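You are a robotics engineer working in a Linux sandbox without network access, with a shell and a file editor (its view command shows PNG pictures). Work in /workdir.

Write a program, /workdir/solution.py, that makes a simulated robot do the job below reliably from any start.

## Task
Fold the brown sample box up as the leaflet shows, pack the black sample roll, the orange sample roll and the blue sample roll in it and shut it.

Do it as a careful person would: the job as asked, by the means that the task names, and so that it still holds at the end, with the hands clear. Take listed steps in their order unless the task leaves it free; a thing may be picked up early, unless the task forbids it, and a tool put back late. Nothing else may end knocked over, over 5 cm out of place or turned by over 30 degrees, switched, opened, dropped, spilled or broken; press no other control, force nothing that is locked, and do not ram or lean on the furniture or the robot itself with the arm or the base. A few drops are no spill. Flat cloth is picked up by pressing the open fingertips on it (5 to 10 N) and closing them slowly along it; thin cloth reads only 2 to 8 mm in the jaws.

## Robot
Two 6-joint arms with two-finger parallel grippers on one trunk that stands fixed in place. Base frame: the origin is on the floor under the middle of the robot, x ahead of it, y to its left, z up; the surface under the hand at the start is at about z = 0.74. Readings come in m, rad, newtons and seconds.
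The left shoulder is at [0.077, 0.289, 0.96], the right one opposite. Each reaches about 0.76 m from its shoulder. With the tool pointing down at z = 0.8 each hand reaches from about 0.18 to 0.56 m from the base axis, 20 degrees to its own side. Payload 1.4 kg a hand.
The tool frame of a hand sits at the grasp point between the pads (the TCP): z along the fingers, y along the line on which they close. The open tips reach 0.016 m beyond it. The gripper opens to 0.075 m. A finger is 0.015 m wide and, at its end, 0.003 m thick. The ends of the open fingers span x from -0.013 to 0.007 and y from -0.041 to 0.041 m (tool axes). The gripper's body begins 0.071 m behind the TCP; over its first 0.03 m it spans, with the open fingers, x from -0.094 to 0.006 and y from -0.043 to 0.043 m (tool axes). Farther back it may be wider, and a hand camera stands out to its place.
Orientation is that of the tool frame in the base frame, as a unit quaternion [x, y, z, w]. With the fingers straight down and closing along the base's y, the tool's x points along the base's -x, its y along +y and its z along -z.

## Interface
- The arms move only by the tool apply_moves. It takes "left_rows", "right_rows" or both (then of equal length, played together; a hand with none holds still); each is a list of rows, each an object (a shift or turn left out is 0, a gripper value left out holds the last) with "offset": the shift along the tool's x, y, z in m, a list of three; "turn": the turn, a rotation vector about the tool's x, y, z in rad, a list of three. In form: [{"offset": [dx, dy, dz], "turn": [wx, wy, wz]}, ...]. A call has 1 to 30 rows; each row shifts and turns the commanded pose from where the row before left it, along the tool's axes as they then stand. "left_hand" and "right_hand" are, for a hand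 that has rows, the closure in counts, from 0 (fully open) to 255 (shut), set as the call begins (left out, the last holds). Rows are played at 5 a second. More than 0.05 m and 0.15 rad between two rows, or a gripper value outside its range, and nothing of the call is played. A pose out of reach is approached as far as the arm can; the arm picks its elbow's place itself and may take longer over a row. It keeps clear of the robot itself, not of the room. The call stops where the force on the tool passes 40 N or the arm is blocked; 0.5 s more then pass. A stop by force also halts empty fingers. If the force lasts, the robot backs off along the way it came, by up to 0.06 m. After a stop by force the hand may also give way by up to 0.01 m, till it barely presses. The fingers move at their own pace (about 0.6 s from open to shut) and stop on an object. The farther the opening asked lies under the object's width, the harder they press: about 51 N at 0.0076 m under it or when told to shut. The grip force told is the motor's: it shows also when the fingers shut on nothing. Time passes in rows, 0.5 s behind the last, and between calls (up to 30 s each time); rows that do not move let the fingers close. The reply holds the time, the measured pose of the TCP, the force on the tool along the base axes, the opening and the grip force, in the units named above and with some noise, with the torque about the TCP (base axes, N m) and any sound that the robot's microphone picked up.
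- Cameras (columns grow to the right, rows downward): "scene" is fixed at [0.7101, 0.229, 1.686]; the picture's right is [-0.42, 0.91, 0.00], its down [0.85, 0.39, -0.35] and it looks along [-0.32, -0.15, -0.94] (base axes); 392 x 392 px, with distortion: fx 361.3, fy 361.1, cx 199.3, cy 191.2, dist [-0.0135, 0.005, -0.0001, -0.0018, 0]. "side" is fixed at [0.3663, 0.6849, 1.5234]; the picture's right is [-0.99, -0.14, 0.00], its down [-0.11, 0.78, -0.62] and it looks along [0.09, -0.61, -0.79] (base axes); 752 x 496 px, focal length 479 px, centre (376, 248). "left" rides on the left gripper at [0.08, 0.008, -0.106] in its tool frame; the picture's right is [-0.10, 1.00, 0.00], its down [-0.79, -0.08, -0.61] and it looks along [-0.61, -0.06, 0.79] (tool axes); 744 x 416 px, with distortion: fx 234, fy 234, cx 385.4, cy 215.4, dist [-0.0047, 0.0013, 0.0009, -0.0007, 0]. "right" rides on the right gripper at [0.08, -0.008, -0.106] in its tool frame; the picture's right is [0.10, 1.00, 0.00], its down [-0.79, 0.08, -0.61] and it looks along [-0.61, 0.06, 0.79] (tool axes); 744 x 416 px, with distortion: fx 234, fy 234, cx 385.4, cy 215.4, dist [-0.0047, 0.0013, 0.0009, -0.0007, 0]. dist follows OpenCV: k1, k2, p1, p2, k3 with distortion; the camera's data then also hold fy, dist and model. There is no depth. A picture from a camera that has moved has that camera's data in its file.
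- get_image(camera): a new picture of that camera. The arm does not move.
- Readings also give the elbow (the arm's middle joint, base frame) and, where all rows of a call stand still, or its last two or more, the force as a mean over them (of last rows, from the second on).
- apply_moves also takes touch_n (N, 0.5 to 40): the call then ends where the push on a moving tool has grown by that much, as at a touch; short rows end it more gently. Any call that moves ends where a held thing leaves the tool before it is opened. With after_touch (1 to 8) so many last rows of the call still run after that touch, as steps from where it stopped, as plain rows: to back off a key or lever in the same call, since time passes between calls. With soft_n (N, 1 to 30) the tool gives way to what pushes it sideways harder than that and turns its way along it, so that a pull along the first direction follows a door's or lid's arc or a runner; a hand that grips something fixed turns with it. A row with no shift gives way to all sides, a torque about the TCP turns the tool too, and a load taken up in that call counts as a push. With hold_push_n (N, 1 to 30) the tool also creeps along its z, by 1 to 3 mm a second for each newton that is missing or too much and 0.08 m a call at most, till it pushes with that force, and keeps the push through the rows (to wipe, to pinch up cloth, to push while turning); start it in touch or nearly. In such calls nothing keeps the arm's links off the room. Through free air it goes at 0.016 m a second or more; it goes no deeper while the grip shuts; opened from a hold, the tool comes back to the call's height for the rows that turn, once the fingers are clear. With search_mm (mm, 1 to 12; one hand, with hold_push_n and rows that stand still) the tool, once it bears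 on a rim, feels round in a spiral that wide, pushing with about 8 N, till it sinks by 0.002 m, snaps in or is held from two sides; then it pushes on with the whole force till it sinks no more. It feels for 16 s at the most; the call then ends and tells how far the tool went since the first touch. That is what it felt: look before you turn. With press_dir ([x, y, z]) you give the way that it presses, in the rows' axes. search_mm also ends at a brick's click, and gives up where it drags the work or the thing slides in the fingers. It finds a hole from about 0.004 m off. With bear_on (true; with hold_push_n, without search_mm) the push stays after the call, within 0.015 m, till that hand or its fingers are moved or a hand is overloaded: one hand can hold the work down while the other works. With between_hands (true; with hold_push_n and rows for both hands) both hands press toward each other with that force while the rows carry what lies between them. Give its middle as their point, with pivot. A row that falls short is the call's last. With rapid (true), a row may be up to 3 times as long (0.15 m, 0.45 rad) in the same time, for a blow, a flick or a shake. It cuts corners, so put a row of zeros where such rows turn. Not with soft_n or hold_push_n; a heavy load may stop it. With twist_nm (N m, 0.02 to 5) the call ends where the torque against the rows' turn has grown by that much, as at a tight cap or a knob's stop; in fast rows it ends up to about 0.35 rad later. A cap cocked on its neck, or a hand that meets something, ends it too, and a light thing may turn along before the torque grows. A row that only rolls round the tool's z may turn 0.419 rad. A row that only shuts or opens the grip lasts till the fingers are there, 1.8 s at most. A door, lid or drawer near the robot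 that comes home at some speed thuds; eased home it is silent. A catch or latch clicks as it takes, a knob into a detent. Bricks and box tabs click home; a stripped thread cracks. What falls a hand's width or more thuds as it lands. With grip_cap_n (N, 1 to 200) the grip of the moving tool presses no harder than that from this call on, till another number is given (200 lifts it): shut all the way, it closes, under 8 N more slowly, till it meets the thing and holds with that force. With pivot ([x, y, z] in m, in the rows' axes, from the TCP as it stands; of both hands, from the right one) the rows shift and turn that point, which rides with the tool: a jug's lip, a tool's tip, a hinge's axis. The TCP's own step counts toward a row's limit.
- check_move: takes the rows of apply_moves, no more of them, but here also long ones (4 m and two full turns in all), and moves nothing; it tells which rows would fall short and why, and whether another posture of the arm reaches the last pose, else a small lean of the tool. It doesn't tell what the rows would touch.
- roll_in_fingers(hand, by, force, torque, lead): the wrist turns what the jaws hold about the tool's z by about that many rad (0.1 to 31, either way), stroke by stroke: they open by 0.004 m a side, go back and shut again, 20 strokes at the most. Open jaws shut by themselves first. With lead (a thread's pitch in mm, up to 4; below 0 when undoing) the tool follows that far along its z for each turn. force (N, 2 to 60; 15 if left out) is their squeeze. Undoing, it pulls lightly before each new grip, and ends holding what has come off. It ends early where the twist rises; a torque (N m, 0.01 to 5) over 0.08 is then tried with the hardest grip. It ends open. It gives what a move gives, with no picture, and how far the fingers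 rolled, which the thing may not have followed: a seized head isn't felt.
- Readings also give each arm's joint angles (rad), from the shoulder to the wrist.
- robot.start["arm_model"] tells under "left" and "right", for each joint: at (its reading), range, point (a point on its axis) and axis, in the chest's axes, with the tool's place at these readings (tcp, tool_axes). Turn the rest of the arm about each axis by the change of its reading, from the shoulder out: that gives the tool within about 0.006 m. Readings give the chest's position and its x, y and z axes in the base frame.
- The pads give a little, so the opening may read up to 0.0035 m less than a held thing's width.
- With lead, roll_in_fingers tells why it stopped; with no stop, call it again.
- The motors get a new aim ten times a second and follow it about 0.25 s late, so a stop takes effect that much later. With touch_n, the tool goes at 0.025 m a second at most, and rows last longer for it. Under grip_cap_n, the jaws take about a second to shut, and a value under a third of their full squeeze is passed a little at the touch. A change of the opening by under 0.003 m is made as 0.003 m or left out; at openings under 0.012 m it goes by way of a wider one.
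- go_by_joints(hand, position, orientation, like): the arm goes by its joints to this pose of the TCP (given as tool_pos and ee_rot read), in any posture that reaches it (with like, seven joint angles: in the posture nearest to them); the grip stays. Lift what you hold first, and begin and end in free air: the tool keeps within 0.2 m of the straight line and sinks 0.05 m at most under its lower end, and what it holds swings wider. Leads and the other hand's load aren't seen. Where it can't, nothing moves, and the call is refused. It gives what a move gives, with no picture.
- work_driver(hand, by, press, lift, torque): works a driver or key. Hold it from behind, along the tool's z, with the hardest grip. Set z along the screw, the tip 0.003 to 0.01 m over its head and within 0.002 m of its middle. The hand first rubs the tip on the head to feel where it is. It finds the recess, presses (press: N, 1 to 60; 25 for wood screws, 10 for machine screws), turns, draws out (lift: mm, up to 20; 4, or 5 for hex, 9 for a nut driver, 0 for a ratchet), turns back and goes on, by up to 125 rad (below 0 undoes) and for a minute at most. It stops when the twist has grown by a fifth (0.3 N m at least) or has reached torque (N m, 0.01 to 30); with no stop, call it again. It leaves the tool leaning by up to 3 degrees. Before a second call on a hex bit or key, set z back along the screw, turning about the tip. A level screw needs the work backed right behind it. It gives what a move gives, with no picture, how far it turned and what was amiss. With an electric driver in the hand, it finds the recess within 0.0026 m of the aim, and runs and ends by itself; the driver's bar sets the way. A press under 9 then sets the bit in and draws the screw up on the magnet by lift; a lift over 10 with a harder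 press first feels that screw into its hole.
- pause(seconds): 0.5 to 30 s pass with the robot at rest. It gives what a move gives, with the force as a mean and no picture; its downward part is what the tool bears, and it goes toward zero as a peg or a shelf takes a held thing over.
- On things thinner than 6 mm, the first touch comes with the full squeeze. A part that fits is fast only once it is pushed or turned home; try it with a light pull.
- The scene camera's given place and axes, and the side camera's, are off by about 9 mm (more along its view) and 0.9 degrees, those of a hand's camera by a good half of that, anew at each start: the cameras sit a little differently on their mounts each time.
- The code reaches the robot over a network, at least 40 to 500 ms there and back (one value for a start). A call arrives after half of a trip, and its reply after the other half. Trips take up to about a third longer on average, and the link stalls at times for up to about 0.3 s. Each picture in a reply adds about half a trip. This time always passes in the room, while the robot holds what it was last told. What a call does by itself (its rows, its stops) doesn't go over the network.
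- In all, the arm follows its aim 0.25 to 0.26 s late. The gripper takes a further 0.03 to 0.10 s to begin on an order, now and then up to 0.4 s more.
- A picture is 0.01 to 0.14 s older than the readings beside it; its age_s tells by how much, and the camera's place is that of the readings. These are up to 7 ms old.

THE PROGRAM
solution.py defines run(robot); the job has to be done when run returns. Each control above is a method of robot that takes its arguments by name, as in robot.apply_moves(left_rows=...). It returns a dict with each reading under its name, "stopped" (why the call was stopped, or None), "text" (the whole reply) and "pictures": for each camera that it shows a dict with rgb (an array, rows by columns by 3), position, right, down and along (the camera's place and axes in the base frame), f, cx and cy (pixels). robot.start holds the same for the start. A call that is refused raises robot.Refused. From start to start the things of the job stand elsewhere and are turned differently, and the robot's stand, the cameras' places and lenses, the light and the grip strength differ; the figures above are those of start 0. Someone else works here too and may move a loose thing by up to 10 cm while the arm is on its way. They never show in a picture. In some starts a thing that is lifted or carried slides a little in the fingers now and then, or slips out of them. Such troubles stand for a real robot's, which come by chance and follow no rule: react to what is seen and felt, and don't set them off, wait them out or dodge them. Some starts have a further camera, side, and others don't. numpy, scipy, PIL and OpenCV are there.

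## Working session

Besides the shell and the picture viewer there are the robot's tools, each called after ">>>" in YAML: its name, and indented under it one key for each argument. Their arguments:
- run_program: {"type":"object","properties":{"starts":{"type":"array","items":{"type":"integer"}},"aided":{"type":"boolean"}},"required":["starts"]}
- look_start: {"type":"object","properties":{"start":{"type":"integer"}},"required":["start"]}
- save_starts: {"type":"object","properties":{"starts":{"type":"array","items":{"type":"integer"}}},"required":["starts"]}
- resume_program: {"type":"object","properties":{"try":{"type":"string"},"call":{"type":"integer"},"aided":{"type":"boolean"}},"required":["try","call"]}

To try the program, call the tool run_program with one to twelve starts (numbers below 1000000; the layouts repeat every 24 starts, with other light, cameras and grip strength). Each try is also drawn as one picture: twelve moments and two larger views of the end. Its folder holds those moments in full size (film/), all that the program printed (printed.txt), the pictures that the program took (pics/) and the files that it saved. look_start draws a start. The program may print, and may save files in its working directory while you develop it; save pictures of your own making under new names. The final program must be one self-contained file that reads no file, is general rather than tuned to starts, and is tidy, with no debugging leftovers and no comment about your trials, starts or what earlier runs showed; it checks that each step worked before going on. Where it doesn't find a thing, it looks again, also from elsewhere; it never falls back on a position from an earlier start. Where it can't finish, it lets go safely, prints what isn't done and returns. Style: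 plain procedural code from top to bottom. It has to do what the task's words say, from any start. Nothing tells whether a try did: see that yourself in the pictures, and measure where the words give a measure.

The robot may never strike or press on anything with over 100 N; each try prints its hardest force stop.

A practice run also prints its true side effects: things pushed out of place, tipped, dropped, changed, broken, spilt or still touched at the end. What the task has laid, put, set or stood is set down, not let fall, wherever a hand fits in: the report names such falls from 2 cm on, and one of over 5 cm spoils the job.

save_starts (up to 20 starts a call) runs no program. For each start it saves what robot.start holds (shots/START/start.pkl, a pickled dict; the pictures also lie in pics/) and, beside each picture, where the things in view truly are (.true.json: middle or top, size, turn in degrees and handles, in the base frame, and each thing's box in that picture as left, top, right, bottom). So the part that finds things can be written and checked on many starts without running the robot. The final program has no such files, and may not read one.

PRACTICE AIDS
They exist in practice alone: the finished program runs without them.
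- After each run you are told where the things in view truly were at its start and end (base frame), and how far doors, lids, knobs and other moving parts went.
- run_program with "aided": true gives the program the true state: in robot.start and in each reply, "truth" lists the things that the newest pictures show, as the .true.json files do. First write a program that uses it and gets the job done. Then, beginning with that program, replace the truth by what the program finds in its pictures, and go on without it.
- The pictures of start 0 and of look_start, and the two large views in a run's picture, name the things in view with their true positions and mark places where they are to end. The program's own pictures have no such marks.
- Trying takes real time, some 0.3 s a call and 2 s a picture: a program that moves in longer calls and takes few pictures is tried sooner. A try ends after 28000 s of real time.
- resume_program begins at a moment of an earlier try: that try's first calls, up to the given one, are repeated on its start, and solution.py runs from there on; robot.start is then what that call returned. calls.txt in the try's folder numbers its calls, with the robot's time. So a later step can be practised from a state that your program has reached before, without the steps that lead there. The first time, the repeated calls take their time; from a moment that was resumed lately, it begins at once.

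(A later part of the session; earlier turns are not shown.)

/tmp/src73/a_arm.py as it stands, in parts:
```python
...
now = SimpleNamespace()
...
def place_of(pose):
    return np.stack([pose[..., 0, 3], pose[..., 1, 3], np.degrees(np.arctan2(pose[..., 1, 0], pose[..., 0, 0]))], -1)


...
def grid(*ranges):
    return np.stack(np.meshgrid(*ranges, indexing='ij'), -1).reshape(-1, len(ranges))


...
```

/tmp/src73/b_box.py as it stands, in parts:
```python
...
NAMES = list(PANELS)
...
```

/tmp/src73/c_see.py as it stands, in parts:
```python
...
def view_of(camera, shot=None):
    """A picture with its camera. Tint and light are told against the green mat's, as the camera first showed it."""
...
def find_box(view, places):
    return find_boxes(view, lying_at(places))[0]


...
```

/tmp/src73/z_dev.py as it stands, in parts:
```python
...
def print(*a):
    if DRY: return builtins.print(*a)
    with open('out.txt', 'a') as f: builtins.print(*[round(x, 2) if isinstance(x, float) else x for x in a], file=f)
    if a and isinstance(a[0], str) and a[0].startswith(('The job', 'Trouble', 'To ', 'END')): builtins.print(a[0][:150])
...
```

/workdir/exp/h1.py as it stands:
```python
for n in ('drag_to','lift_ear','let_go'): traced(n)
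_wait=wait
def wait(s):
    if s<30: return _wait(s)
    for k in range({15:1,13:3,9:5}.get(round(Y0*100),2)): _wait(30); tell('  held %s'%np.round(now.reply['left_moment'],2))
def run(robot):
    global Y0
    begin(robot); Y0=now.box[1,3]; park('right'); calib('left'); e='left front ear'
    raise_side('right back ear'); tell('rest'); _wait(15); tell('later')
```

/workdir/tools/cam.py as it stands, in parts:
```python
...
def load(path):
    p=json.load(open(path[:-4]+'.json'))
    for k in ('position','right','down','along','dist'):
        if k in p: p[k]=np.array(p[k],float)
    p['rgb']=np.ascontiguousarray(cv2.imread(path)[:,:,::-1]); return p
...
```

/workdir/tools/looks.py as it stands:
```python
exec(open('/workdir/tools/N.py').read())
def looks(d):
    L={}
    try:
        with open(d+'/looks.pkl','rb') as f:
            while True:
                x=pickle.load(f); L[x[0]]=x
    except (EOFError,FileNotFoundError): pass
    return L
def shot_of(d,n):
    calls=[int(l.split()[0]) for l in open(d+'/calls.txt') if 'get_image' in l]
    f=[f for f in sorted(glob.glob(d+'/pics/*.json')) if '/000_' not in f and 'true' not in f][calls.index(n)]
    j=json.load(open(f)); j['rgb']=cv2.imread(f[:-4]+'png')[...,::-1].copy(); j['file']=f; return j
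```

```bash
cd /workdir; cat > /tmp/q.py <<'E'
import glob,json,cv2,numpy as np
exec(''.join(open(f).read() for f in sorted(glob.glob('/workdir/src/[a-y]_*.py'))))
print(json.load(open('runs/073_start98/pics/100_left.json')).keys())
E
python3 /tmp/q.py; grep -n "^def " src/c_see.py; sed -n '/^def view_of/,/^def /p;/^def hide_arms/,/^def /p;/^def find_box/,/^def see/p' src/c_see.py
```

```text
dict_keys(['position', 'right', 'down', 'along', 'f', 'cx', 'cy', 'fy', 'dist', 'model', 'age_s'])
12:def ramp(values, zero, one):
16:def view_of(camera, shot=None):
38:def project(view, points):
47:def sample(image, pixels):
55:def blot(view, image, points, grow=0):
64:def gripper_parts(pose, width):
68:def holds_roll(hand):
72:def hide_arms(view, camera):
86:def find_tips(hand, view):
112:def normals(view, points, along, out):
120:def robust_step(slopes, gaps, weights, scales, doubts, so_far):
135:def edges_in(view, poses):
162:def evidence(view, edges, steps):
178:def fit_box(view, box, folds, doubts, reaches):
205:def agreement(view, poses):
213:def search_fold(view, box, folds, panel, doubt):
220:def see_box(view, box, folds, doubts):
233:def likely_poses(view, boxes, spacing):
250:def find_boxes(view, boxes, spacing=0.055):
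257:def find_box(view, places):
268:def colour_of(view, roll):
274:def find_roll(view, roll, spots):
286:def fit_roll(view, roll, spot):
def view_of(camera, shot=None):
    """A picture with its camera. Tint and light are told against the green mat's, as the camera first showed it."""
    shot = shot or now.robot.get_image(camera=camera)['pictures'][camera]
    colour = np.log(cv2.GaussianBlur(shot['rgb'].astype(np.float32), (0, 0), 0.8) + 2)
    tint, light = -np.diff(colour, axis=2), colour.mean(2)
    if camera not in now.cast:
        green = (tint[..., 0] < -0.1) & (tint[..., 1] > 0)
        now.cast[camera] = np.float32(np.median(tint[green], 0) - MAT_TINT), np.median(light[green])
    tint, light = tint - now.cast[camera][0], light - now.cast[camera][1]
    red, yellow = tint[..., 0], tint[..., 1]
    card = ramp(red, 0.03, 0.11) * ramp(yellow, 0.13, 0.2) * ramp(red, 0.48, 0.38) * ramp(light, -2.2, -1.6)
    mat = ramp(red, -0.05, -0.12) * ramp(yellow, 0, 0.07) * ramp(light, -2.2, -1.6)
    grey = np.log(np.exp(light) + 0.15)
    grain = np.sqrt(cv2.cornerMinEigenVal(grey, 5).clip(0))
    return SimpleNamespace(
        pose=pose_of(shot['position'], np.c_[shot['right'], shot['down'], shot['along']]),
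        focus=np.array([shot['f'], shot.get('fy', shot['f'])]), middle=np.array([shot['cx'], shot['cy']]),
        bend=np.array(shot.get('dist', np.zeros(5))), tint=tint, light=light, grey=grey, card=card, mat=mat,
        other=np.maximum(mat, (1 - card) * ramp(light, -0.5, -0.2)), clear=np.ones_like(light),
        grain=cv2.GaussianBlur(grain, (0, 0), 1))


def project(view, points):
def hide_arms(view, camera):
    """Mark where the picture shows the robot itself."""
    ball = Rotation.create_group('O').apply([0.95, 0.45, 0.2])
    for hand in SIGN:
        for part in gripper_parts(reading(hand), opening(hand)):
            blot(view, view.clear, part, 3 if hand == camera else 8)
        if holds_roll(hand):
            blot(view, view.clear, carried(reading(hand), 0.7 * TIP) + 0.033 * ball)
        if hand != camera:
            wrist, knuckle, _, elbow = posture(hand, reading(hand))[2][-4:]
            for link in ((wrist, knuckle), (knuckle, elbow), (elbow, arm_base(hand))):
                blot(view, view.clear, np.vstack([end + 0.055 * ball for end in link]))


def find_tips(hand, view):
def find_boxes(view, boxes, spacing=0.055):
    """Sights of the box, as see_box tells them, from the likeliest of these poses."""
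    firm = {panel: min(doubt, 6) for panel, doubt in now.doubts.items()}
    sights = [see_box(view, box, now.folds, firm) for box in likely_poses(view, boxes, spacing)]
    return [see_box(view, max(sights, key=lambda sight: sight[-1])[0], now.folds, now.doubts), *sights]


def find_box(view, places):
    return find_boxes(view, lying_at(places))[0]


# ------------------------------------------------------------------ seeing the rolls

ROLLS = ('black', 'orange', 'blue')
ROLL_RADIUS, ROLL_HEIGHT = 0.026, 0.025
CIRCLE = np.array([heading(angle) for angle in range(0, 360, 15)])


def colour_of(view, roll):
    red, yellow = view.tint[..., 0], view.tint[..., 1]
    black = ramp(view.light, -0.3, -0.5) * ramp(np.hypot(red, yellow), 0.2, 0.12)
    return {'black': black, 'orange': ramp(red, 0.32, 0.42), 'blue': ramp(yellow, -0.15, -0.27) * ramp(red, 0, -0.08)}[roll] * view.clear


def find_roll(view, roll, spots):
    """Which of these spots the roll stands on, and how much it looks like that (0 to 1)."""
    def around(image, radius):
        return sample(image, project(view, spots[:, None] + radius * CIRCLE[::2] + ROLL_HEIGHT * Z))

    colour = colour_of(view, roll)
    alone = np.sort(around(view.clear - colour, 0.036), 1)[:, -7:].mean(1)
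    core = around(ramp(view.tint[..., 0], 0.03, 0.1), 0.008).mean(1)
    worth = around(colour, 0.019).mean(1) * alone * (0.3 + 0.7 * core)
    return spots[worth.argmax()], worth.max()


def fit_roll(view, roll, spot):
    """The roll's foot, in height too, from its outline in a close picture."""
    colour = colour_of(view, roll)
    for reach, gap in ((0.016, 4), (0.005, 1.5)):
        rims = np.vstack([ROLL_RADIUS * CIRCLE, ROLL_RADIUS * CIRCLE + ROLL_HEIGHT * Z])
        rims = rims[cv2.convexHull(np.float32(project(view, spot + rims)), returnPoints=False)[:, 0]]
        across = normals(view, spot + rims, spot + rims + 0.01 * np.cross(Z, rims), spot + 1.1 * (rims - 0.0125 * Z) + 0.0125 * Z)
        spots = spot + grid(*[np.linspace(-reach, reach, 13)] * 3)
        pixels = project(view, spots[:, None] + rims)
        worth = sum(sample(colour, pixels - each * across) - sample(colour, pixels + each * across) for each in (gap, gap / 3))
        spot = spots[worth.sum(1).argmax()]
    return spot
```

```bash
cd /workdir; cat > /tmp/q.py <<'E'
import glob,json,cv2,numpy as np
exec(''.join(open(f).read() for f in sorted(glob.glob('/workdir/src/[a-y]_*.py'))))
now.cast={}; now.folds=dict.fromkeys(NAMES[1:],0); now.doubts=dict.fromkeys(NAMES[1:],1.5)
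d='runs/073_start98/pics/'
def V(n):
    j=json.load(open(d+n+'.json')); j['rgb']=cv2.imread(d+n+'.png')[...,::-1]; return view_of(n.split('_')[1],j)
for n in ('000_scene','000_left','000_right'): V(n)
for n in ('060_scene','066_left','070_left','079_left','081_left','086_left','097_left','100_left','106_right','112_left','122_left'):
    v=V(n); r=find_box(v,grid(np.arange(.34,.56,.015),np.arange(-.06,.15,.015),np.arange(-6,50,6)))
    print(n,(place_of(r[0])*[1000,1000,1]).round(),'z',round(r[0][2,3]*1000),'q%.2f'%r[-1])
E
python3 /tmp/q.py; sed -n 60,90p runs/073_start98/calls.txt | tr '\n' ';'
```

```text
060_scene [504.  39.   8.] z 753 q0.88
066_left [502.  35.   9.] z 747 q0.88
070_left [502.  35.  10.] z 745 q0.88
079_left [433.  37.  27.] z 747 q0.87
081_left [434.  38.  27.] z 746 q0.88
086_left [435.  37.  27.] z 746 q0.84
097_left [413.  28.  30.] z 748 q0.89
100_left [410.  25.  30.] z 747 q0.87
106_right [424.  50.  29.] z 738 q0.85
112_left [408.  29.  30.] z 749 q0.89
122_left [409.  30.  31.] z 749 q0.88
60 70.1 s apply_moves;61 70.2 s get_image;62 72.1 s apply_moves;63 73.0 s apply_moves;64 73.8 s apply_moves;65 77.2 s apply_moves;66 78.1 s apply_moves;67 79.7 s apply_moves;68 79.7 s get_image;69 81.8 s apply_moves;70 81.8 s get_image;71 83.1 s apply_moves;72 83.9 s apply_moves;73 84.7 s apply_moves;74 84.7 s get_image;75 86.4 s apply_moves;76 87.3 s apply_moves;77 88.3 s apply_moves;78 89.1 s apply_moves;79 91.0 s apply_moves;80 92.2 s apply_moves;81 92.9 s apply_moves;82 94.5 s apply_moves;83 94.5 s get_image;84 95.8 s apply_moves;85 98.2 s apply_moves;86 98.3 s get_image;87 101.8 s apply_moves;88 102.9 s apply_moves;89 107.5 s apply_moves;90 107.6 s get_image;
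```

```bash
cd /workdir; echo "DEV.last = 3; DEV.tmax = 240" > exp/h1.py; ./mk h1
```

```text
(no output)
```

>>> run_program:
  starts: [98,74,54,86]
  aided: true

```text
start 98: the program ran to its end; ended at 241 s after 160 calls; force stops 0; side effects: none; picture: runs/074_start98/film.png
truly, at the start (base frame, m): brown sample box middle [0.506, 0.041, 0.741], turned 7.0 degrees; black sample roll middle [0.584, -0.191, 0.752], turned -45.0 degrees; brown sample box inside top [0.506, 0.042, 0.743], turned 7.0 degrees; orange sample roll middle [0.396, -0.208, 0.752], turned -149.0 degrees; blue sample roll middle [0.45, -0.342, 0.752], turned 61.0 degrees; brown sample box left side middle [0.406, 0.028, 0.741], turned to 0.0 degrees (shut 90.0, open 0.0); brown sample box left back ear middle [0.394, 0.133, 0.741], turned to 0.0 degrees (shut 90.0, open 0.0); brown sample box left front ear middle [0.419, -0.077, 0.741], turned to 0.0 degrees (shut 90.0, open 0.0); brown sample box left lid wing middle [0.39, 0.237, 0.741], turned to 0.0 degrees (shut 90.0, open 0.0); brown sample box back wall middle [0.493, 0.146, 0.741], turned to -0.0 degrees (shut 90.0, open 0.0); brown sample box front wall middle [0.519, -0.064, 0.741], turned to -0.0 degrees (shut 90.0, open 0.0); brown sample box inner wall middle [0.524, -0.108, 0.741], turned to 0.0 degrees (shut 90.0, open 0.0); brown sample box wall top middle [0.521, -0.087, 0.741], turned to 0.0 degrees (shut 90.0, open 0.0); brown sample box lid middle [0.481, 0.245, 0.741], turned to 0.0 degrees (shut 90.0, open 0.0); brown sample box right side middle [0.606, 0.053, 0.741], turned to 0.0 degrees (shut 90.0, open 0.0); brown sample box right back ear middle [0.593, 0.157, 0.741], turned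 to 0.0 degrees (shut 90.0, open 0.0)
truly, at the end (base frame, m): brown sample box middle [0.484, 0.067, 0.742], turned 24.0 degrees; black sample roll middle [0.538, -0.321, 0.752], turned -46.0 degrees; brown sample box inside top [0.484, 0.069, 0.743], turned 24.0 degrees; orange sample roll middle [0.354, -0.317, 0.752], turned -150.0 degrees; blue sample roll middle [0.45, -0.342, 0.752], turned 61.0 degrees; brown sample box lid flap middle [0.361, 0.343, 0.742], turned to 0.8 degrees (shut 90.0, open 0.0); brown sample box left lid wing middle [0.316, 0.221, 0.742], turned to 0.0 degrees (shut 90.0, open 0.0); brown sample box lid middle [0.4, 0.256, 0.742], turned to 0.0 degrees (shut 90.0, open 0.0); brown sample box right lid wing middle [0.483, 0.295, 0.742], turned to 0.1 degrees (shut 90.0, open 0.0); brown sample box left back ear middle [0.35, 0.122, 0.742], turned to 0.2 degrees (shut 90.0, open 0.0); brown sample box back wall middle [0.441, 0.164, 0.742], turned to -0.0 degrees (shut 90.0, open 0.0); brown sample box right back ear middle [0.52, 0.198, 0.76], turned to -7.8 degrees (shut 90.0, open 0.0); brown sample box left front ear middle [0.436, -0.071, 0.742], turned to 0.3 degrees (shut 90.0, open 0.0); brown sample box left side middle [0.393, 0.026, 0.742], turned to -0.4 degrees (shut 90.0, open 0.0); brown sample box right side middle [0.56, 0.101, 0.761], turned to 85.3 degrees (shut 90.0, open 0.0)
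truly, parts that move: brown sample box left side turns from 90 (shut) to 0 (open) degrees: 0 at the start, -0.4 to 13.6 on the way, -0.4 at the end; brown sample box left back ear turns from 90 (shut) to 0 (open) degrees: 0 at the start, -0.2 to 0.2 on the way, 0.2 at the end; brown sample box left front ear turns from 90 (shut) to 0 (open) degrees: 0 at the start, 0 to 0.4 on the way, 0.3 at the end; brown sample box left lid wing turns from 90 (shut) to 0 (open) degrees: 0 at the start, 0 to 0 on the way, 0 at the end; brown sample box back wall turns from 90 (shut) to 0 (open) degrees: -0 at the start, -1.4 to -0 on the way, -0 at the end; brown sample box front wall turns from 90 (shut) to 0 (open) degrees: -0 at the start, -0 to 0.2 on the way, 0.1 at the end; brown sample box inner wall turns from 90 (shut) to 0 (open) degrees: 0 at the start, 0 to 0 on the way, 0 at the end; brown sample box wall top turns from 90 (shut) to 0 (open) degrees: 0 at the start, 0 to 0 on the way, 0 at the end
Trouble when trying to fold the side walls up: the fingers shut on nothing
END step 3 t241 LS-0/3 RS85 RFE-8?/-6 LBE0/3 RBE-8

start 74: the program ran to its end; ended at 244 s after 166 calls; force stops 0; side effects: sample box right side is still touched; picture: runs/074_start74/film.png
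truly, at the start (base frame, m): brown sample box middle [0.506, 0.041, 0.741], turned 7.0 degrees; black sample roll middle [0.584, -0.191, 0.752], turned -45.0 degrees; brown sample box inside top [0.506, 0.042, 0.743], turned 7.0 degrees; orange sample roll middle [0.396, -0.208, 0.752], turned -149.0 degrees; blue sample roll middle [0.45, -0.342, 0.752], turned 61.0 degrees; brown sample box left side middle [0.406, 0.028, 0.741], turned to 0.0 degrees (shut 90.0, open 0.0); brown sample box left back ear middle [0.394, 0.133, 0.741], turned to 0.0 degrees (shut 90.0, open 0.0); brown sample box left front ear middle [0.419, -0.077, 0.741], turned to 0.0 degrees (shut 90.0, open 0.0); brown sample box left lid wing middle [0.39, 0.237, 0.741], turned to 0.0 degrees (shut 90.0, open 0.0); brown sample box back wall middle [0.493, 0.146, 0.741], turned to -0.0 degrees (shut 90.0, open 0.0); brown sample box inner wall middle [0.524, -0.108, 0.741], turned to 0.0 degrees (shut 90.0, open 0.0); brown sample box wall top middle [0.521, -0.087, 0.741], turned to 0.0 degrees (shut 90.0, open 0.0); brown sample box front wall middle [0.519, -0.064, 0.741], turned to -0.0 degrees (shut 90.0, open 0.0); brown sample box lid middle [0.481, 0.245, 0.741], turned to 0.0 degrees (shut 90.0, open 0.0); brown sample box right side middle [0.606, 0.053, 0.741], turned to 0.0 degrees (shut 90.0, open 0.0); brown sample box right back ear middle [0.593, 0.157, 0.741], turned to 0.0 degrees (shut 90.0, open 0.0)
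truly, at the end (base frame, m): brown sample box middle [0.374, 0.036, 0.807], turned 42.0 degrees; black sample roll middle [0.326, -0.319, 0.752], turned -46.0 degrees; brown sample box inside top [0.373, 0.036, 0.809], turned 42.0 degrees; orange sample roll middle [0.535, -0.325, 0.752], turned -148.0 degrees; blue sample roll middle [0.45, -0.342, 0.752], turned 61.0 degrees; brown sample box right side middle [0.427, 0.083, 0.874], turned to 42.2 degrees (shut 90.0, open 0.0); brown sample box right back ear middle [0.358, 0.162, 0.871], turned to 0.5 degrees (shut 90.0, open 0.0); brown sample box right front ear middle [0.496, 0.001, 0.876], turned to 1.2 degrees (shut 90.0, open 0.0); brown sample box back wall middle [0.306, 0.116, 0.804], turned to -3.0 degrees (shut 90.0, open 0.0); brown sample box front wall middle [0.443, -0.045, 0.81], turned to 0.2 degrees (shut 90.0, open 0.0); brown sample box wall top middle [0.458, -0.062, 0.811], turned to -0.2 degrees (shut 90.0, open 0.0); brown sample box inner wall middle [0.472, -0.078, 0.811], turned to -0.2 degrees (shut 90.0, open 0.0); brown sample box right lid wing middle [0.299, 0.247, 0.847], turned to 0.3 degrees (shut 90.0, open 0.0); brown sample box left side middle [0.312, -0.019, 0.75], turned to 5.3 degrees (shut 90.0, open 0.0); brown sample box lid middle [0.245, 0.196, 0.794], turned to -2.6 degrees (shut 90.0, open 0.0); brown sample box left back ear middle [0.244, 0.061, 0.748], turned to 0.0 degrees (shut 90.0, open 0.0)
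truly, parts that move: brown sample box left side turns from 90 (shut) to 0 (open) degrees: 0 at the start, -0.1 to 13.4 on the way, 5.3 at the end; brown sample box left back ear turns from 90 (shut) to 0 (open) degrees: 0 at the start, 0 to 0 on the way, 0 at the end; brown sample box left front ear turns from 90 (shut) to 0 (open) degrees: 0 at the start, 0 to 0.8 on the way, 0.8 at the end; brown sample box left lid wing turns from 90 (shut) to 0 (open) degrees: 0 at the start, 0 to 0 on the way, -0 at the end; brown sample box back wall turns from 90 (shut) to 0 (open) degrees: -0 at the start, -7.7 to -0 on the way, -3 at the end; brown sample box inner wall turns from 90 (shut) to 0 (open) degrees: 0 at the start, -0.2 to 0 on the way, -0.2 at the end; brown sample box wall top turns from 90 (shut) to 0 (open) degrees: 0 at the start, -0.3 to 0 on the way, -0.2 at the end; brown sample box front wall turns from 90 (shut) to 0 (open) degrees: -0 at the start, -0 to 0.7 on the way, 0.2 at the end
END step 3 t244 LS5/35 RS42/20 BW-3/0 LID-3/0

start 54: the program ran to its end; ended at 242 s after 148 calls; force stops 0; side effects: none; picture: runs/074_start54/film.png
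truly, at the start (base frame, m): brown sample box middle [0.483, 0.025, 0.741], turned -7.0 degrees; black sample roll middle [0.449, -0.33, 0.752], turned -35.0 degrees; brown sample box inside top [0.484, 0.026, 0.743], turned -7.0 degrees; orange sample roll middle [0.457, -0.193, 0.752], turned 166.0 degrees; blue sample roll middle [0.699, -0.322, 0.752], turned 30.0 degrees; brown sample box left side middle [0.384, 0.037, 0.741], turned to 0.0 degrees (shut 90.0, open 0.0); brown sample box left front ear middle [0.371, -0.069, 0.741], turned to 0.0 degrees (shut 90.0, open 0.0); brown sample box left back ear middle [0.397, 0.141, 0.741], turned to 0.0 degrees (shut 90.0, open 0.0); brown sample box front wall middle [0.47, -0.08, 0.741], turned to -0.0 degrees (shut 90.0, open 0.0); brown sample box wall top middle [0.468, -0.102, 0.741], turned to 0.0 degrees (shut 90.0, open 0.0); brown sample box inner wall middle [0.465, -0.124, 0.741], turned to 0.0 degrees (shut 90.0, open 0.0); brown sample box back wall middle [0.497, 0.13, 0.741], turned to -0.0 degrees (shut 90.0, open 0.0); brown sample box left lid wing middle [0.419, 0.243, 0.741], turned to 0.0 degrees (shut 90.0, open 0.0); brown sample box lid middle [0.509, 0.229, 0.741], turned to 0.0 degrees (shut 90.0, open 0.0); brown sample box right side middle [0.583, 0.012, 0.741], turned to 0.0 degrees (shut 90.0, open 0.0); brown sample box right front ear middle [0.57, -0.094, 0.741], turned to 0.0 degrees (shut 90.0, open 0.0)
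truly, at the end (base frame, m): brown sample box middle [0.455, 0.051, 0.742], turned 37.0 degrees; black sample roll middle [0.449, -0.33, 0.752], turned -35.0 degrees; brown sample box inside top [0.454, 0.052, 0.743], turned 37.0 degrees; orange sample roll middle [0.356, -0.322, 0.752], turned 166.0 degrees; blue sample roll middle [0.545, -0.32, 0.752], turned 28.0 degrees; brown sample box left side middle [0.378, -0.008, 0.753], turned to 38.4 degrees (shut 90.0, open 0.0); brown sample box left back ear middle [0.315, 0.076, 0.753], turned to 0.0 degrees (shut 90.0, open 0.0); brown sample box left front ear middle [0.443, -0.092, 0.753], turned to 0.3 degrees (shut 90.0, open 0.0); brown sample box back wall middle [0.392, 0.135, 0.742], turned to -0.1 degrees (shut 90.0, open 0.0); brown sample box front wall middle [0.519, -0.034, 0.742], turned to 0.4 degrees (shut 90.0, open 0.0); brown sample box wall top middle [0.533, -0.051, 0.742], turned to 0.3 degrees (shut 90.0, open 0.0); brown sample box left lid wing middle [0.256, 0.162, 0.741], turned to -0.0 degrees (shut 90.0, open 0.0); brown sample box inner wall middle [0.546, -0.069, 0.742], turned to 0.2 degrees (shut 90.0, open 0.0); brown sample box right side middle [0.521, 0.101, 0.761], turned to 86.6 degrees (shut 90.0, open 0.0); brown sample box lid middle [0.331, 0.215, 0.741], turned to 0.0 degrees (shut 90.0, open 0.0); brown sample box right back ear middle [0.462, 0.187, 0.76], turned to -12.3 degrees (shut 90.0, open 0.0)
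truly, parts that move: brown sample box left side turns from 90 (shut) to 0 (open) degrees: 0 at the start, -0.1 to 68.2 on the way, 38.4 at the end; brown sample box left front ear turns from 90 (shut) to 0 (open) degrees: 0 at the start, 0 to 0.4 on the way, 0.3 at the end; brown sample box left back ear turns from 90 (shut) to 0 (open) degrees: 0 at the start, 0 to 0 on the way, 0 at the end; brown sample box front wall turns from 90 (shut) to 0 (open) degrees: -0 at the start, -0.3 to 2.1 on the way, 0.4 at the end; brown sample box wall top turns from 90 (shut) to 0 (open) degrees: 0 at the start, 0 to 0.3 on the way, 0.3 at the end; brown sample box inner wall turns from 90 (shut) to 0 (open) degrees: 0 at the start, 0 to 0.2 on the way, 0.2 at the end; brown sample box back wall turns from 90 (shut) to 0 (open) degrees: -0 at the start, -1.5 to 0.8 on the way, -0.1 at the end; brown sample box left lid wing turns from 90 (shut) to 0 (open) degrees: 0 at the start, 0 to 0 on the way, -0 at the end
END step 3 t242 LS38/36 RS87 RFE-12?/-11 RBE-12

start 86: the program ran to its end; ended at 254 s after 146 calls; force stops 0; side effects: sample box right side is still touched; picture: runs/074_start86/film.png
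truly, at the start (base frame, m): brown sample box middle [0.496, 0.073, 0.741], turned 6.0 degrees; black sample roll middle [0.59, -0.169, 0.752], turned 157.0 degrees; brown sample box inside top [0.496, 0.075, 0.743], turned 6.0 degrees; orange sample roll middle [0.405, -0.171, 0.752], turned -105.0 degrees; blue sample roll middle [0.697, -0.119, 0.752], turned -163.0 degrees; brown sample box left back ear middle [0.385, 0.167, 0.741], turned to 0.0 degrees (shut 90.0, open 0.0); brown sample box left front ear middle [0.406, -0.043, 0.741], turned to 0.0 degrees (shut 90.0, open 0.0); brown sample box left side middle [0.396, 0.063, 0.741], turned to 0.0 degrees (shut 90.0, open 0.0); brown sample box inner wall middle [0.511, -0.077, 0.741], turned to 0.0 degrees (shut 90.0, open 0.0); brown sample box wall top middle [0.508, -0.055, 0.741], turned to 0.0 degrees (shut 90.0, open 0.0); brown sample box left lid wing middle [0.384, 0.272, 0.741], turned to 0.0 degrees (shut 90.0, open 0.0); brown sample box front wall middle [0.506, -0.032, 0.741], turned to -0.0 degrees (shut 90.0, open 0.0); brown sample box back wall middle [0.485, 0.178, 0.741], turned to -0.0 degrees (shut 90.0, open 0.0); brown sample box lid middle [0.475, 0.278, 0.741], turned to 0.0 degrees (shut 90.0, open 0.0); brown sample box right front ear middle [0.606, -0.023, 0.741], turned to 0.0 degrees (shut 90.0, open 0.0); brown sample box right back ear middle [0.585, 0.187, 0.741], turned to 0.0 degrees (shut 90.0, open 0.0)
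truly, at the end (base frame, m): brown sample box middle [0.439, 0.094, 0.749], turned 19.0 degrees; black sample roll middle [0.545, -0.317, 0.752], turned 157.0 degrees; brown sample box inside top [0.438, 0.096, 0.751], turned 19.0 degrees; orange sample roll middle [0.413, -0.318, 0.752], turned -104.0 degrees; blue sample roll middle [0.465, -0.362, 0.752], turned -163.0 degrees; brown sample box right side middle [0.5, 0.116, 0.761], turned to 149.8 degrees (shut 90.0, open 0.0); brown sample box right back ear middle [0.473, 0.214, 0.765], turned to -36.1 degrees (shut 90.0, open 0.0); brown sample box right front ear middle [0.539, 0.022, 0.78], turned to -35.5 degrees (shut 90.0, open 0.0); brown sample box back wall middle [0.405, 0.194, 0.743], turned to 3.5 degrees (shut 90.0, open 0.0); brown sample box front wall middle [0.473, -0.006, 0.757], turned to -0.9 degrees (shut 90.0, open 0.0); brown sample box wall top middle [0.481, -0.027, 0.758], turned to -0.0 degrees (shut 90.0, open 0.0); brown sample box left side middle [0.346, 0.063, 0.757], turned to 33.7 degrees (shut 90.0, open 0.0); brown sample box inner wall middle [0.488, -0.048, 0.759], turned to -0.0 degrees (shut 90.0, open 0.0); brown sample box left back ear middle [0.313, 0.162, 0.749], turned to 0.0 degrees (shut 90.0, open 0.0); brown sample box left front ear middle [0.381, -0.038, 0.765], turned to 0.1 degrees (shut 90.0, open 0.0); brown sample box right lid wing middle [0.457, 0.321, 0.745], turned to 0.0 degrees (shut 90.0, open 0.0)
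truly, parts that move: brown sample box left back ear turns from 90 (shut) to 0 (open) degrees: 0 at the start, 0 to 0 on the way, 0 at the end; brown sample box left front ear turns from 90 (shut) to 0 (open) degrees: 0 at the start, 0 to 0.1 on the way, 0.1 at the end; brown sample box left side turns from 90 (shut) to 0 (open) degrees: 0 at the start, -0.1 to 60.2 on the way, 33.7 at the end; brown sample box inner wall turns from 90 (shut) to 0 (open) degrees: 0 at the start, 0 to 0 on the way, -0 at the end; brown sample box wall top turns from 90 (shut) to 0 (open) degrees: 0 at the start, 0 to 0 on the way, -0 at the end; brown sample box left lid wing turns from 90 (shut) to 0 (open) degrees: 0 at the start, 0 to 0 on the way, -0 at the end; brown sample box front wall turns from 90 (shut) to 0 (open) degrees: -0 at the start, -0.9 to -0 on the way, -0.9 at the end; brown sample box back wall turns from 90 (shut) to 0 (open) degrees: -0 at the start, -1.2 to 3.5 on the way, 3.5 at the end
END step 3 t254 LS34/31 RS150/81 RFE-36/-0 RBE-36/1 BW4/0
```

```bash
cd /workdir; for s in 98 74; do sed -n '/== 2/,$p' runs/074_start$s/out.txt | cut -c1-170; done; grep "hold_down" runs/074_start{54,86}/out.txt runs/072*/out.txt | grep "tip\[-" | grep "tip\[-[0-9][0-9][0-9]\?,-" | cut -c1-150 | head -20
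```

```text
55 t60 == 2 move the rolls out of the way a0 cpu9:  box[506,41,7] e[-3,7,1]
68 t80  push_blank  box[437,43,24] e[5,-4,3] tip[118,107,67] w0.0 F[1,0,-2]
82 t94  push_blank  box[418,33,27] e[5,-6,2] tip[118,99,70] w0.0 F[0,0,-2]
92 t112  hold_down  box[418,33,27] e[2,6,2] tip[-115,-35,-2] w0.0 F[-2,0,21]
94 t116  see_lift 0.4  box[418,33,27] e[2,6,2] tip[125,18,75] w33.9 F[-4,5,0]
100 t125  nudge_blank  box[416,34,28] e[4,-13,1] tip[129,19,41] w33.9 F[5,-4,0]
102 t126  see_lift 0.0  box[416,34,28] e[4,-13,1] tip[121,13,80] w33.9 F[0,0,2]
113 t139  heave_edge LS9/1 RS14/1 box[363,7,28] tilt62 e[57,14,1] tip[-25,16,174] w3.2 F[1,0,6]
120 t164  heave_blank LS5/10 RS71/81 box[412,32,28] tilt11 e[-1,-22,3] tip[88,20,24] w7.7 F[0,-1,3]
121 t167  carry_for LS3/10 RS87/81 box[405,41,28] tilt9 e[10,-11,2] tip[76,18,25] w2.1 F[0,-2,0]
126 t194  overbend LS1/10 RS141/81 RFE-16/-0 RBE-16/1 box[429,59,26] tilt46 e[-14,-29,4] tip[82,21,24] w2.1 F[-2,3,0]
126 t194  carry_for LS1/10 RS141/88 box[429,59,26] tilt46 e[-14,-29,4] tip[82,21,24] w2.1 F[-2,3,0]
129 t197  let_go LS1/11 RS86/88 RFE-8/121 RBE-8 box[398,47,23] e[2,-3,2] tip[88,24,71] w25.2 F[1,-3,-1]
139 t209  take RS  box[400,48,23] e[2,-8,3] tip[82,29,19] w2.1 F[-1,1,0]
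140 t212  carry_for  box[472,60,22] e[6,-5,3] tip[80,30,21] w2.1 F[-4,2,1]
143 t214  let_go  box[472,60,22] e[4,-4,3] tip[83,43,57] w30.1 F[4,-3,0]
Trouble when trying to fold the side walls up: the fingers shut on nothing
156 t232  let_all_go  box[484,67,24] e[-13,-6,0]
159 t239  survey  box[484,67,24] e[-3,7,1]
END step 3 t241 LS-0/3 RS85 RFE-8?/-6 LBE0/3 RBE-8
55 t70 == 2 move the rolls out of the way a0 cpu9:  box[506,41,7] e[-5,11,-1]
68 t92  push_blank  box[438,43,25] e[4,-3,1] tip[118,110,67] w0.0 F[-1,1,-2]
83 t110  push_blank  box[412,28,28] e[4,-4,2] tip[118,98,70] w0.0 F[-2,1,-2]
94 t131  hold_down  box[412,28,28] e[2,8,2] tip[-116,-35,-2] w0.0 F[-6,-1,21]
96 t135  see_lift 0.2  box[412,28,28] e[2,8,2] tip[123,22,77] w34.0 F[-1,1,0]
103 t146  nudge_blank  box[408,31,30] e[5,-10,0] tip[126,21,40] w34.0 F[-6,6,0]
105 t147  see_lift 0.0  box[408,31,30] e[5,-10,0] tip[124,12,80] w34.0 F[0,0,1]
   | 116 ap  heard: thud
116 t161  heave_edge  box[405,37,34] e[8,-16,-4] tip[-16,9,180] w0.0 F[0,0,1]
119 t164  see_lift 0.0  box[405,37,34] e[8,-16,-4] tip[125,6,80] w34.0 F[2,-2,2]
126 t175  nudge_blank  box[402,39,35] e[6,-9,0] tip[128,21,41] w34.0 F[0,0,0]
128 t177  see_lift 0.0  box[402,39,35] e[6,-9,0] tip[124,11,80] w34.0 F[-1,-1,2]
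139 t191  heave_edge  box[399,44,38] e[9,-14,-3] tip[-15,12,179] w0.0 F[0,1,1]
142 t194  see_lift 0.2  box[399,44,38] e[9,-14,-3] tip[123,11,79] w34.0 F[-1,0,1]
148 t204  nudge_blank  box[394,47,40] e[7,-10,0] tip[126,22,40] w34.0 F[-3,3,0]
150 t205  see_lift 0.0  box[394,47,40] e[7,-10,0] tip[123,10,79] w34.0 F[-3,5,-1]
161 t220  heave_edge LS10/1 RS26/0 BW-6/0 box[354,19,44] tilt55 e[47,18,-4] tip[-1,18,178] w2.2 F[4,2,6]
END step 3 t244 LS5/35 RS42/20 BW-3/0 LID-3/0
runs/074_start54/out.txt:107 t147  hold_down  box[424,12,35] e[-2,2,-1] tip[-107,-32,3] w0.0 F[-7,0,24]
runs/074_start86/out.txt:113 t167  hold_down  box[439,79,31] e[-2,10,2] tip[-109,-33,1] w0.0 F[-4,1,22]
runs/072_start73/out.txt:122 t193  hold_down  box[380,104,-3] e[6,-9,0] tip[-97,-35,3] w0.0 F[-2,1,19]
runs/072_start76/out.txt:79 t130  hold_down  box[359,103,24] e[2,-2,2] tip[-110,-39,0] w0.0 F[-8,-1,25]
runs/072_start78/out.txt:106 t161  hold_down  box[411,15,32] e[-3,5,0] tip[-109,-33,3] w0.0 F[-6,-1,25]
runs/072_start81/out.txt:103 t158  hold_down  box[388,97,3] e[-1,8,0] tip[-103,-43,-1] w0.0 F[-4,0,21]
runs/072_start81/out.txt:126 t204  hold_down  box[385,96,3] e[-3,9,0] tip[-99,-38,1] w0.0 F[-4,-1,21]
runs/072_start84/out.txt:116 t175  hold_down  box[396,77,16] e[1,7,0] tip[-103,-34,5] w0.0 F[-3,1,26]
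runs/072_start85/out.txt:101 t154  hold_down  box[456,129,44] e[1,-2,1] tip[-104,-30,4] w0.0 F[-8,1,23]
runs/072_start86/out.txt:112 t165  hold_down  box[439,80,32] e[-1,9,1] tip[-108,-33,1] w0.0 F[-6,0,23]
runs/072_start87/out.txt:131 t179  hold_down  box[386,110,4] e[3,3,3] tip[-99,-36,4] w0.0 F[-4,1,25]
runs/072_start89/out.txt:111 t144  hold_down  box[381,102,10] e[-1,7,1] tip[-101,-40,4] w0.0 F[-7,-2,25]
runs/072_start90/out.txt:85 t108  hold_down  box[450,85,36] e[-1,16,0] tip[-113,-31,-3] w0.0 F[-6,1,20]
runs/072_start91/out.txt:111 t162  hold_down  box[346,104,14] e[-5,7,0] tip[-102,-40,4] w0.0 F[-6,-2,26]
runs/072_start94/out.txt:127 t204  hold_down  box[361,116,15] e[-10,34,3] tip[-104,-35,4] w0.0 F[-4,-2,24]
```

```bash
cd /workdir; for a in "74:98 86 100" "74:74 88 96" "74:54 101 109" "74:86 107 115" "72:90 79 87" "72:73 116 124"; do echo $a; python3 tools/lg2.py $a LS right 2>&1 | cut -c1-150; done
```

```text
74:98 86 100
86  B [418,33,27]  
87  B [418,33,27]  
88  B [418,33,27]  
89 look right True q0.86 LS0
90  R[-95,-29,14] c[1,-1,1] F[-1,-1,0] [88,15,-14] w0 B [418,33,27]  
91  R[-94,-30,15] c[1,-1,1] F[-1,-1,0] [88,14,-14] w0 B [418,33,27]  
92  R[-115,-35,-2] c[-31,-8,-36] F[-2,0,21] [88,13,-10] w0 B [418,33,27]  
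93  R[-115,-36,-2] c[-31,-8,-36] F[-4,1,23] [88,13,-10] w0 B [418,33,27]  
95  R[-115,-36,-2] c[-31,-8,-36] F[-4,0,22] [88,13,-10] w0 B [418,33,27]  
96  R[-115,-36,-2] c[-31,-8,-36] F[-4,0,21] [88,13,-10] w0 B [418,33,27]  
97 look left True q0.85 LS1
98  R[-115,-36,-2] c[-31,-7,-36] F[-3,0,23] [88,13,-10] w0 B [418,33,27]  
99  R[-107,-37,-1] c[-30,-7,-37] F[-5,0,25] [88,13,-9] w0 B [410,30,27] LS12 
100  R[-114,-35,-2] c[-30,-7,-36] F[-4,1,21] [87,13,-10] w0 B [416,34,28]  
74:74 88 96
88  B [412,28,28]  
89  B [412,28,28]  
90 look right True q0.84 LS-0
91  R[-96,-31,17] c[2,1,-2] F[-4,-1,2] [89,15,-13] w0 B [412,28,28]  
92  R[-90,-29,17] c[-2,0,-4] F[-1,-1,0] [88,15,-15] w0 B [412,28,28]  
93  R[-95,-31,14] c[-1,1,-3] F[-1,0,0] [88,14,-14] w0 B [412,28,28]  
94  R[-116,-35,-2] c[-31,-6,-35] F[-6,-1,21] [88,14,-10] w0 B [412,28,28]  
95  R[-116,-36,-2] c[-31,-6,-35] F[-4,1,20] [88,14,-10] w0 B [412,28,28]  
74:54 101 109
101 look left True q0.90 LS0
102  R[-334,-247,197] c[-1,0,-2] F[0,-1,1] [-33,1,0] w0 B [425,12,35]  
103  R[-90,-29,67] c[0,1,-3] F[0,0,2] [88,14,-14] w0 B [425,12,35]  
104 look right True q0.80 LS0
105  R[-93,-30,17] c[-1,0,-2] F[1,1,2] [88,14,-14] w0 B [425,12,35]  
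106  R[-94,-30,15] c[0,0,-2] F[-1,0,1] [88,14,-14] w0 B [425,12,35]  
107  R[-106,-32,3] c[-39,-3,-38] F[-7,0,24] [88,14,-11] w0 B [424,12,35]  
108  R[-107,-32,4] c[-39,-3,-38] F[-6,2,24] [88,14,-11] w0 B [425,12,35]  
74:86 107 115
107  B [440,80,31]  
108  B [440,80,31]  
109  B [440,80,31]  
110 look right True q0.82 LS-0
111  R[-92,-31,16] c[-2,1,-1] F[2,0,2] [88,14,-14] w0 B [440,80,31]  
112  R[-94,-29,15] c[-2,0,-1] F[1,0,1] [88,14,-14] w0 B [440,80,31]  
113  R[-108,-33,1] c[-45,-11,-50] F[-4,0,22] [88,13,-11] w0 B [439,79,31]  
114  R[-108,-33,1] c[-45,-11,-50] F[-3,1,22] [88,13,-11] w0 B [440,79,31]  
72:90 79 87
79  B [450,85,36]  
80  B [450,85,36]  
81  B [450,85,36]  
82 look right True q0.85 LS0
83  R[-97,-31,17] c[3,1,-2] F[-2,0,1] [88,15,-14] w0 B [450,85,36]  
84  R[-94,-31,14] c[3,2,-1] F[-5,1,2] [88,14,-14] w0 B [450,85,36]  
85  R[-113,-31,-3] c[-46,-8,-52] F[-6,1,20] [88,14,-10] w0 B [450,85,36]  
86  R[-113,-31,-2] c[-46,-8,-52] F[-4,-1,20] [88,14,-10] w0 B [450,85,36]  
72:73 116 124
116  B [380,104,-3]  
117  B [380,104,-3]  
118 look right True q0.89 LS-0
119  R[-95,-31,17] c[1,1,-2] F[0,-1,0] [90,7,-7] w0 B [380,104,-3]  
120  R[-94,-28,16] c[1,0,-3] F[-2,-4,0] [90,7,-7] w0 B [380,104,-3]  
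121  R[-94,-28,15] c[0,-2,-3] F[1,2,2] [90,7,-7] w0 B [380,104,-3]  
122  R[-97,-35,3] c[-5,-23,-50] F[-2,1,19] [90,6,-6] w0 B [380,104,-3]  
123  R[-98,-35,3] c[-5,-23,-50] F[-4,-1,20] [90,6,-6] w0 B [380,104,-3]  
```

```bash
cd /workdir; for d in runs/071_* runs/072_* runs/074_*; do echo -n "${d#runs/}: "; grep -o "see_lift [0-9.]*\|nudge_blank\|heave_edge[^b]*\|hold_down\|heave_blank[^b]*" $d/out.txt | sed -n '1,/heave_blank/p' | tr '\n' ',' | sed 's/see_lift //g;s/nudge_blank/N/g;s/heave_edge/E/g;s/hold_down/H/g;s/heave_blank/B/'; echo; done; grep -h "hold_down" runs/072_*/out.txt | grep -o "tip\[[^]]*\]" | grep -v "tip\[-\(9\|1\)[0-9][0-9]\?,-[34]" | tr '\n' ' '
```

```text
071_start50: H,0.0,N,4.6,E LS64/1 RS14/1 ,B LS38/33 RS77/80 ,
071_start51: H,0.2,N,4.2,E LS64/1 RS14/0 BW12/0 ,B LS37 RS78 BW0 ,
071_start53: H,1.8,N,4.5,E LS61/1 RS8/-0 BW9/-0 ,B LS33/35 RS77 BW-1 ,
071_start55: H,0.2,N,4.3,E LS68/0 BW5/0 ,B LS39/36 RS77/78 BW1 ,
071_start56: H,0.0,N,0.9,E LS56/1 RS15/-0 BW10/-0 ,B LS32 RS77 BW0 ,
071_start58: H,0.2,N,4.1,E LS66/0 RS11/0 ,B LS38/34 RS77 ,
071_start59: H,0.7,N,4.4,E LS60/1 RS18/-0 BW14/0 ,B LS34 RS78/87 BW-1 ,
071_start62: H,
071_start64: H,2.0,N,6.3,E LS60/-0 RS16/0 BW14/0 ,B LS34/32 RS77/83 BW-1 ,
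071_start68: 
071_start69: H,0.4,N,3.8,E LS56/1 RS25/0 BW17/-0 ,B LS31 RS80 BW3/-0 ,
071_start71: H,0.0,N,3.7,E LS67/1 BW5/0 ,B LS38 RS79 BW1 ,
072_start73: H,2.1,N,6.1,E LS58/-0 RS22/0 BW13/-0 ,B LS33/31 RS80/86 BW-1 ,
072_start76: H,0.4,N,3.7,E LS49/1 RS6/-0 BW7/0 ,B LS27/25 RS75/79 BW1 ,
072_start78: H,0.1,N,5.0,E LS66/1 ,B LS38/34 RS75/77 ,
072_start81: H,H,2.1,N,5.4,E LS58/0 RS22/1 BW13/0 ,B LS32/30 RS80/85 BW-1 ,
072_start84: H,0.1,N,3.7,E LS62/1 RS18/0 BW14/0 ,B LS36 RS79 BW-0 ,
072_start85: H,0.1,N,5.1,E LS66/1 RS12/0 ,B LS38 RS79/81 ,
072_start86: H,0.0,N,3.8,E LS64/0 RS13/-0 ,B LS37/35 RS78 ,
072_start87: H,0.6,N,4.1,E LS58/1 RS21/0 BW14/0 ,B LS33 RS80 BW-1 ,
072_start89: H,0.2,N,4.2,E LS58/1 RS23/-0 BW15/0 ,B LS32 RS80 BW2/0 ,
072_start90: H,0.5,N,3.6,E LS64/1 RS13/0 ,B LS37/35 RS79 ,
072_start91: H,0.4,N,4.9,E LS63/0 RS7/0 BW13/0 ,B LS36/33 RS77/80 BW-1 ,
072_start94: H,0.0,N,5.3,E LS67/-0 ,B LS39/36 RS76/79 ,
074_start54: H,0.0,N,4.6,E LS68/1 ,B LS39/35 RS74/76 ,
074_start74: H,0.2,N,0.0,E  ,0.0,N,0.0,E  ,0.2,N,0.0,E LS10/1 RS26/0 BW-6/0 ,
074_start86: H,0.1,N,0.4,E LS59/0 RS12/-0 ,B LS34/31 RS77/81 ,
074_start98: H,0.4,N,0.0,E LS9/1 RS14/1 ,B LS5/10 RS71/81 ,
tip[-3,-117,3] tip[-4,122,-2] tip[-5,38,-4] tip[-5,-116,2] tip[-3,119,2] tip[-3,35,1] tip[-5,-117,0] tip[-2,117,2] tip[-5,34,2] tip[-5,-118,1] tip[-2,120,2] tip[-1,34,2] tip[-5,-116,2] tip[-4,120,0] tip[-5,37,-2] tip[-5,-117,2] tip[-3,119,3] tip[-7,35,1] tip[-3,-115,2] tip[-4,117,-1] tip[-6,37,-1] tip[-4,-119,1] tip[-6,119,1] tip[-14,121,1] tip[-14,122,0] tip[-17,126,-2] tip[-11,119,5] tip[-3,-118,1] tip[-3,117,1] tip[-4,35,1] tip[-5,-117,1] tip[-7,118,2] tip[-6,35,1] tip[0,-111,9] tip[-2,118,4] tip[-8,-117,0] tip[-4,118,1] tip[-4,34,0] 
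```

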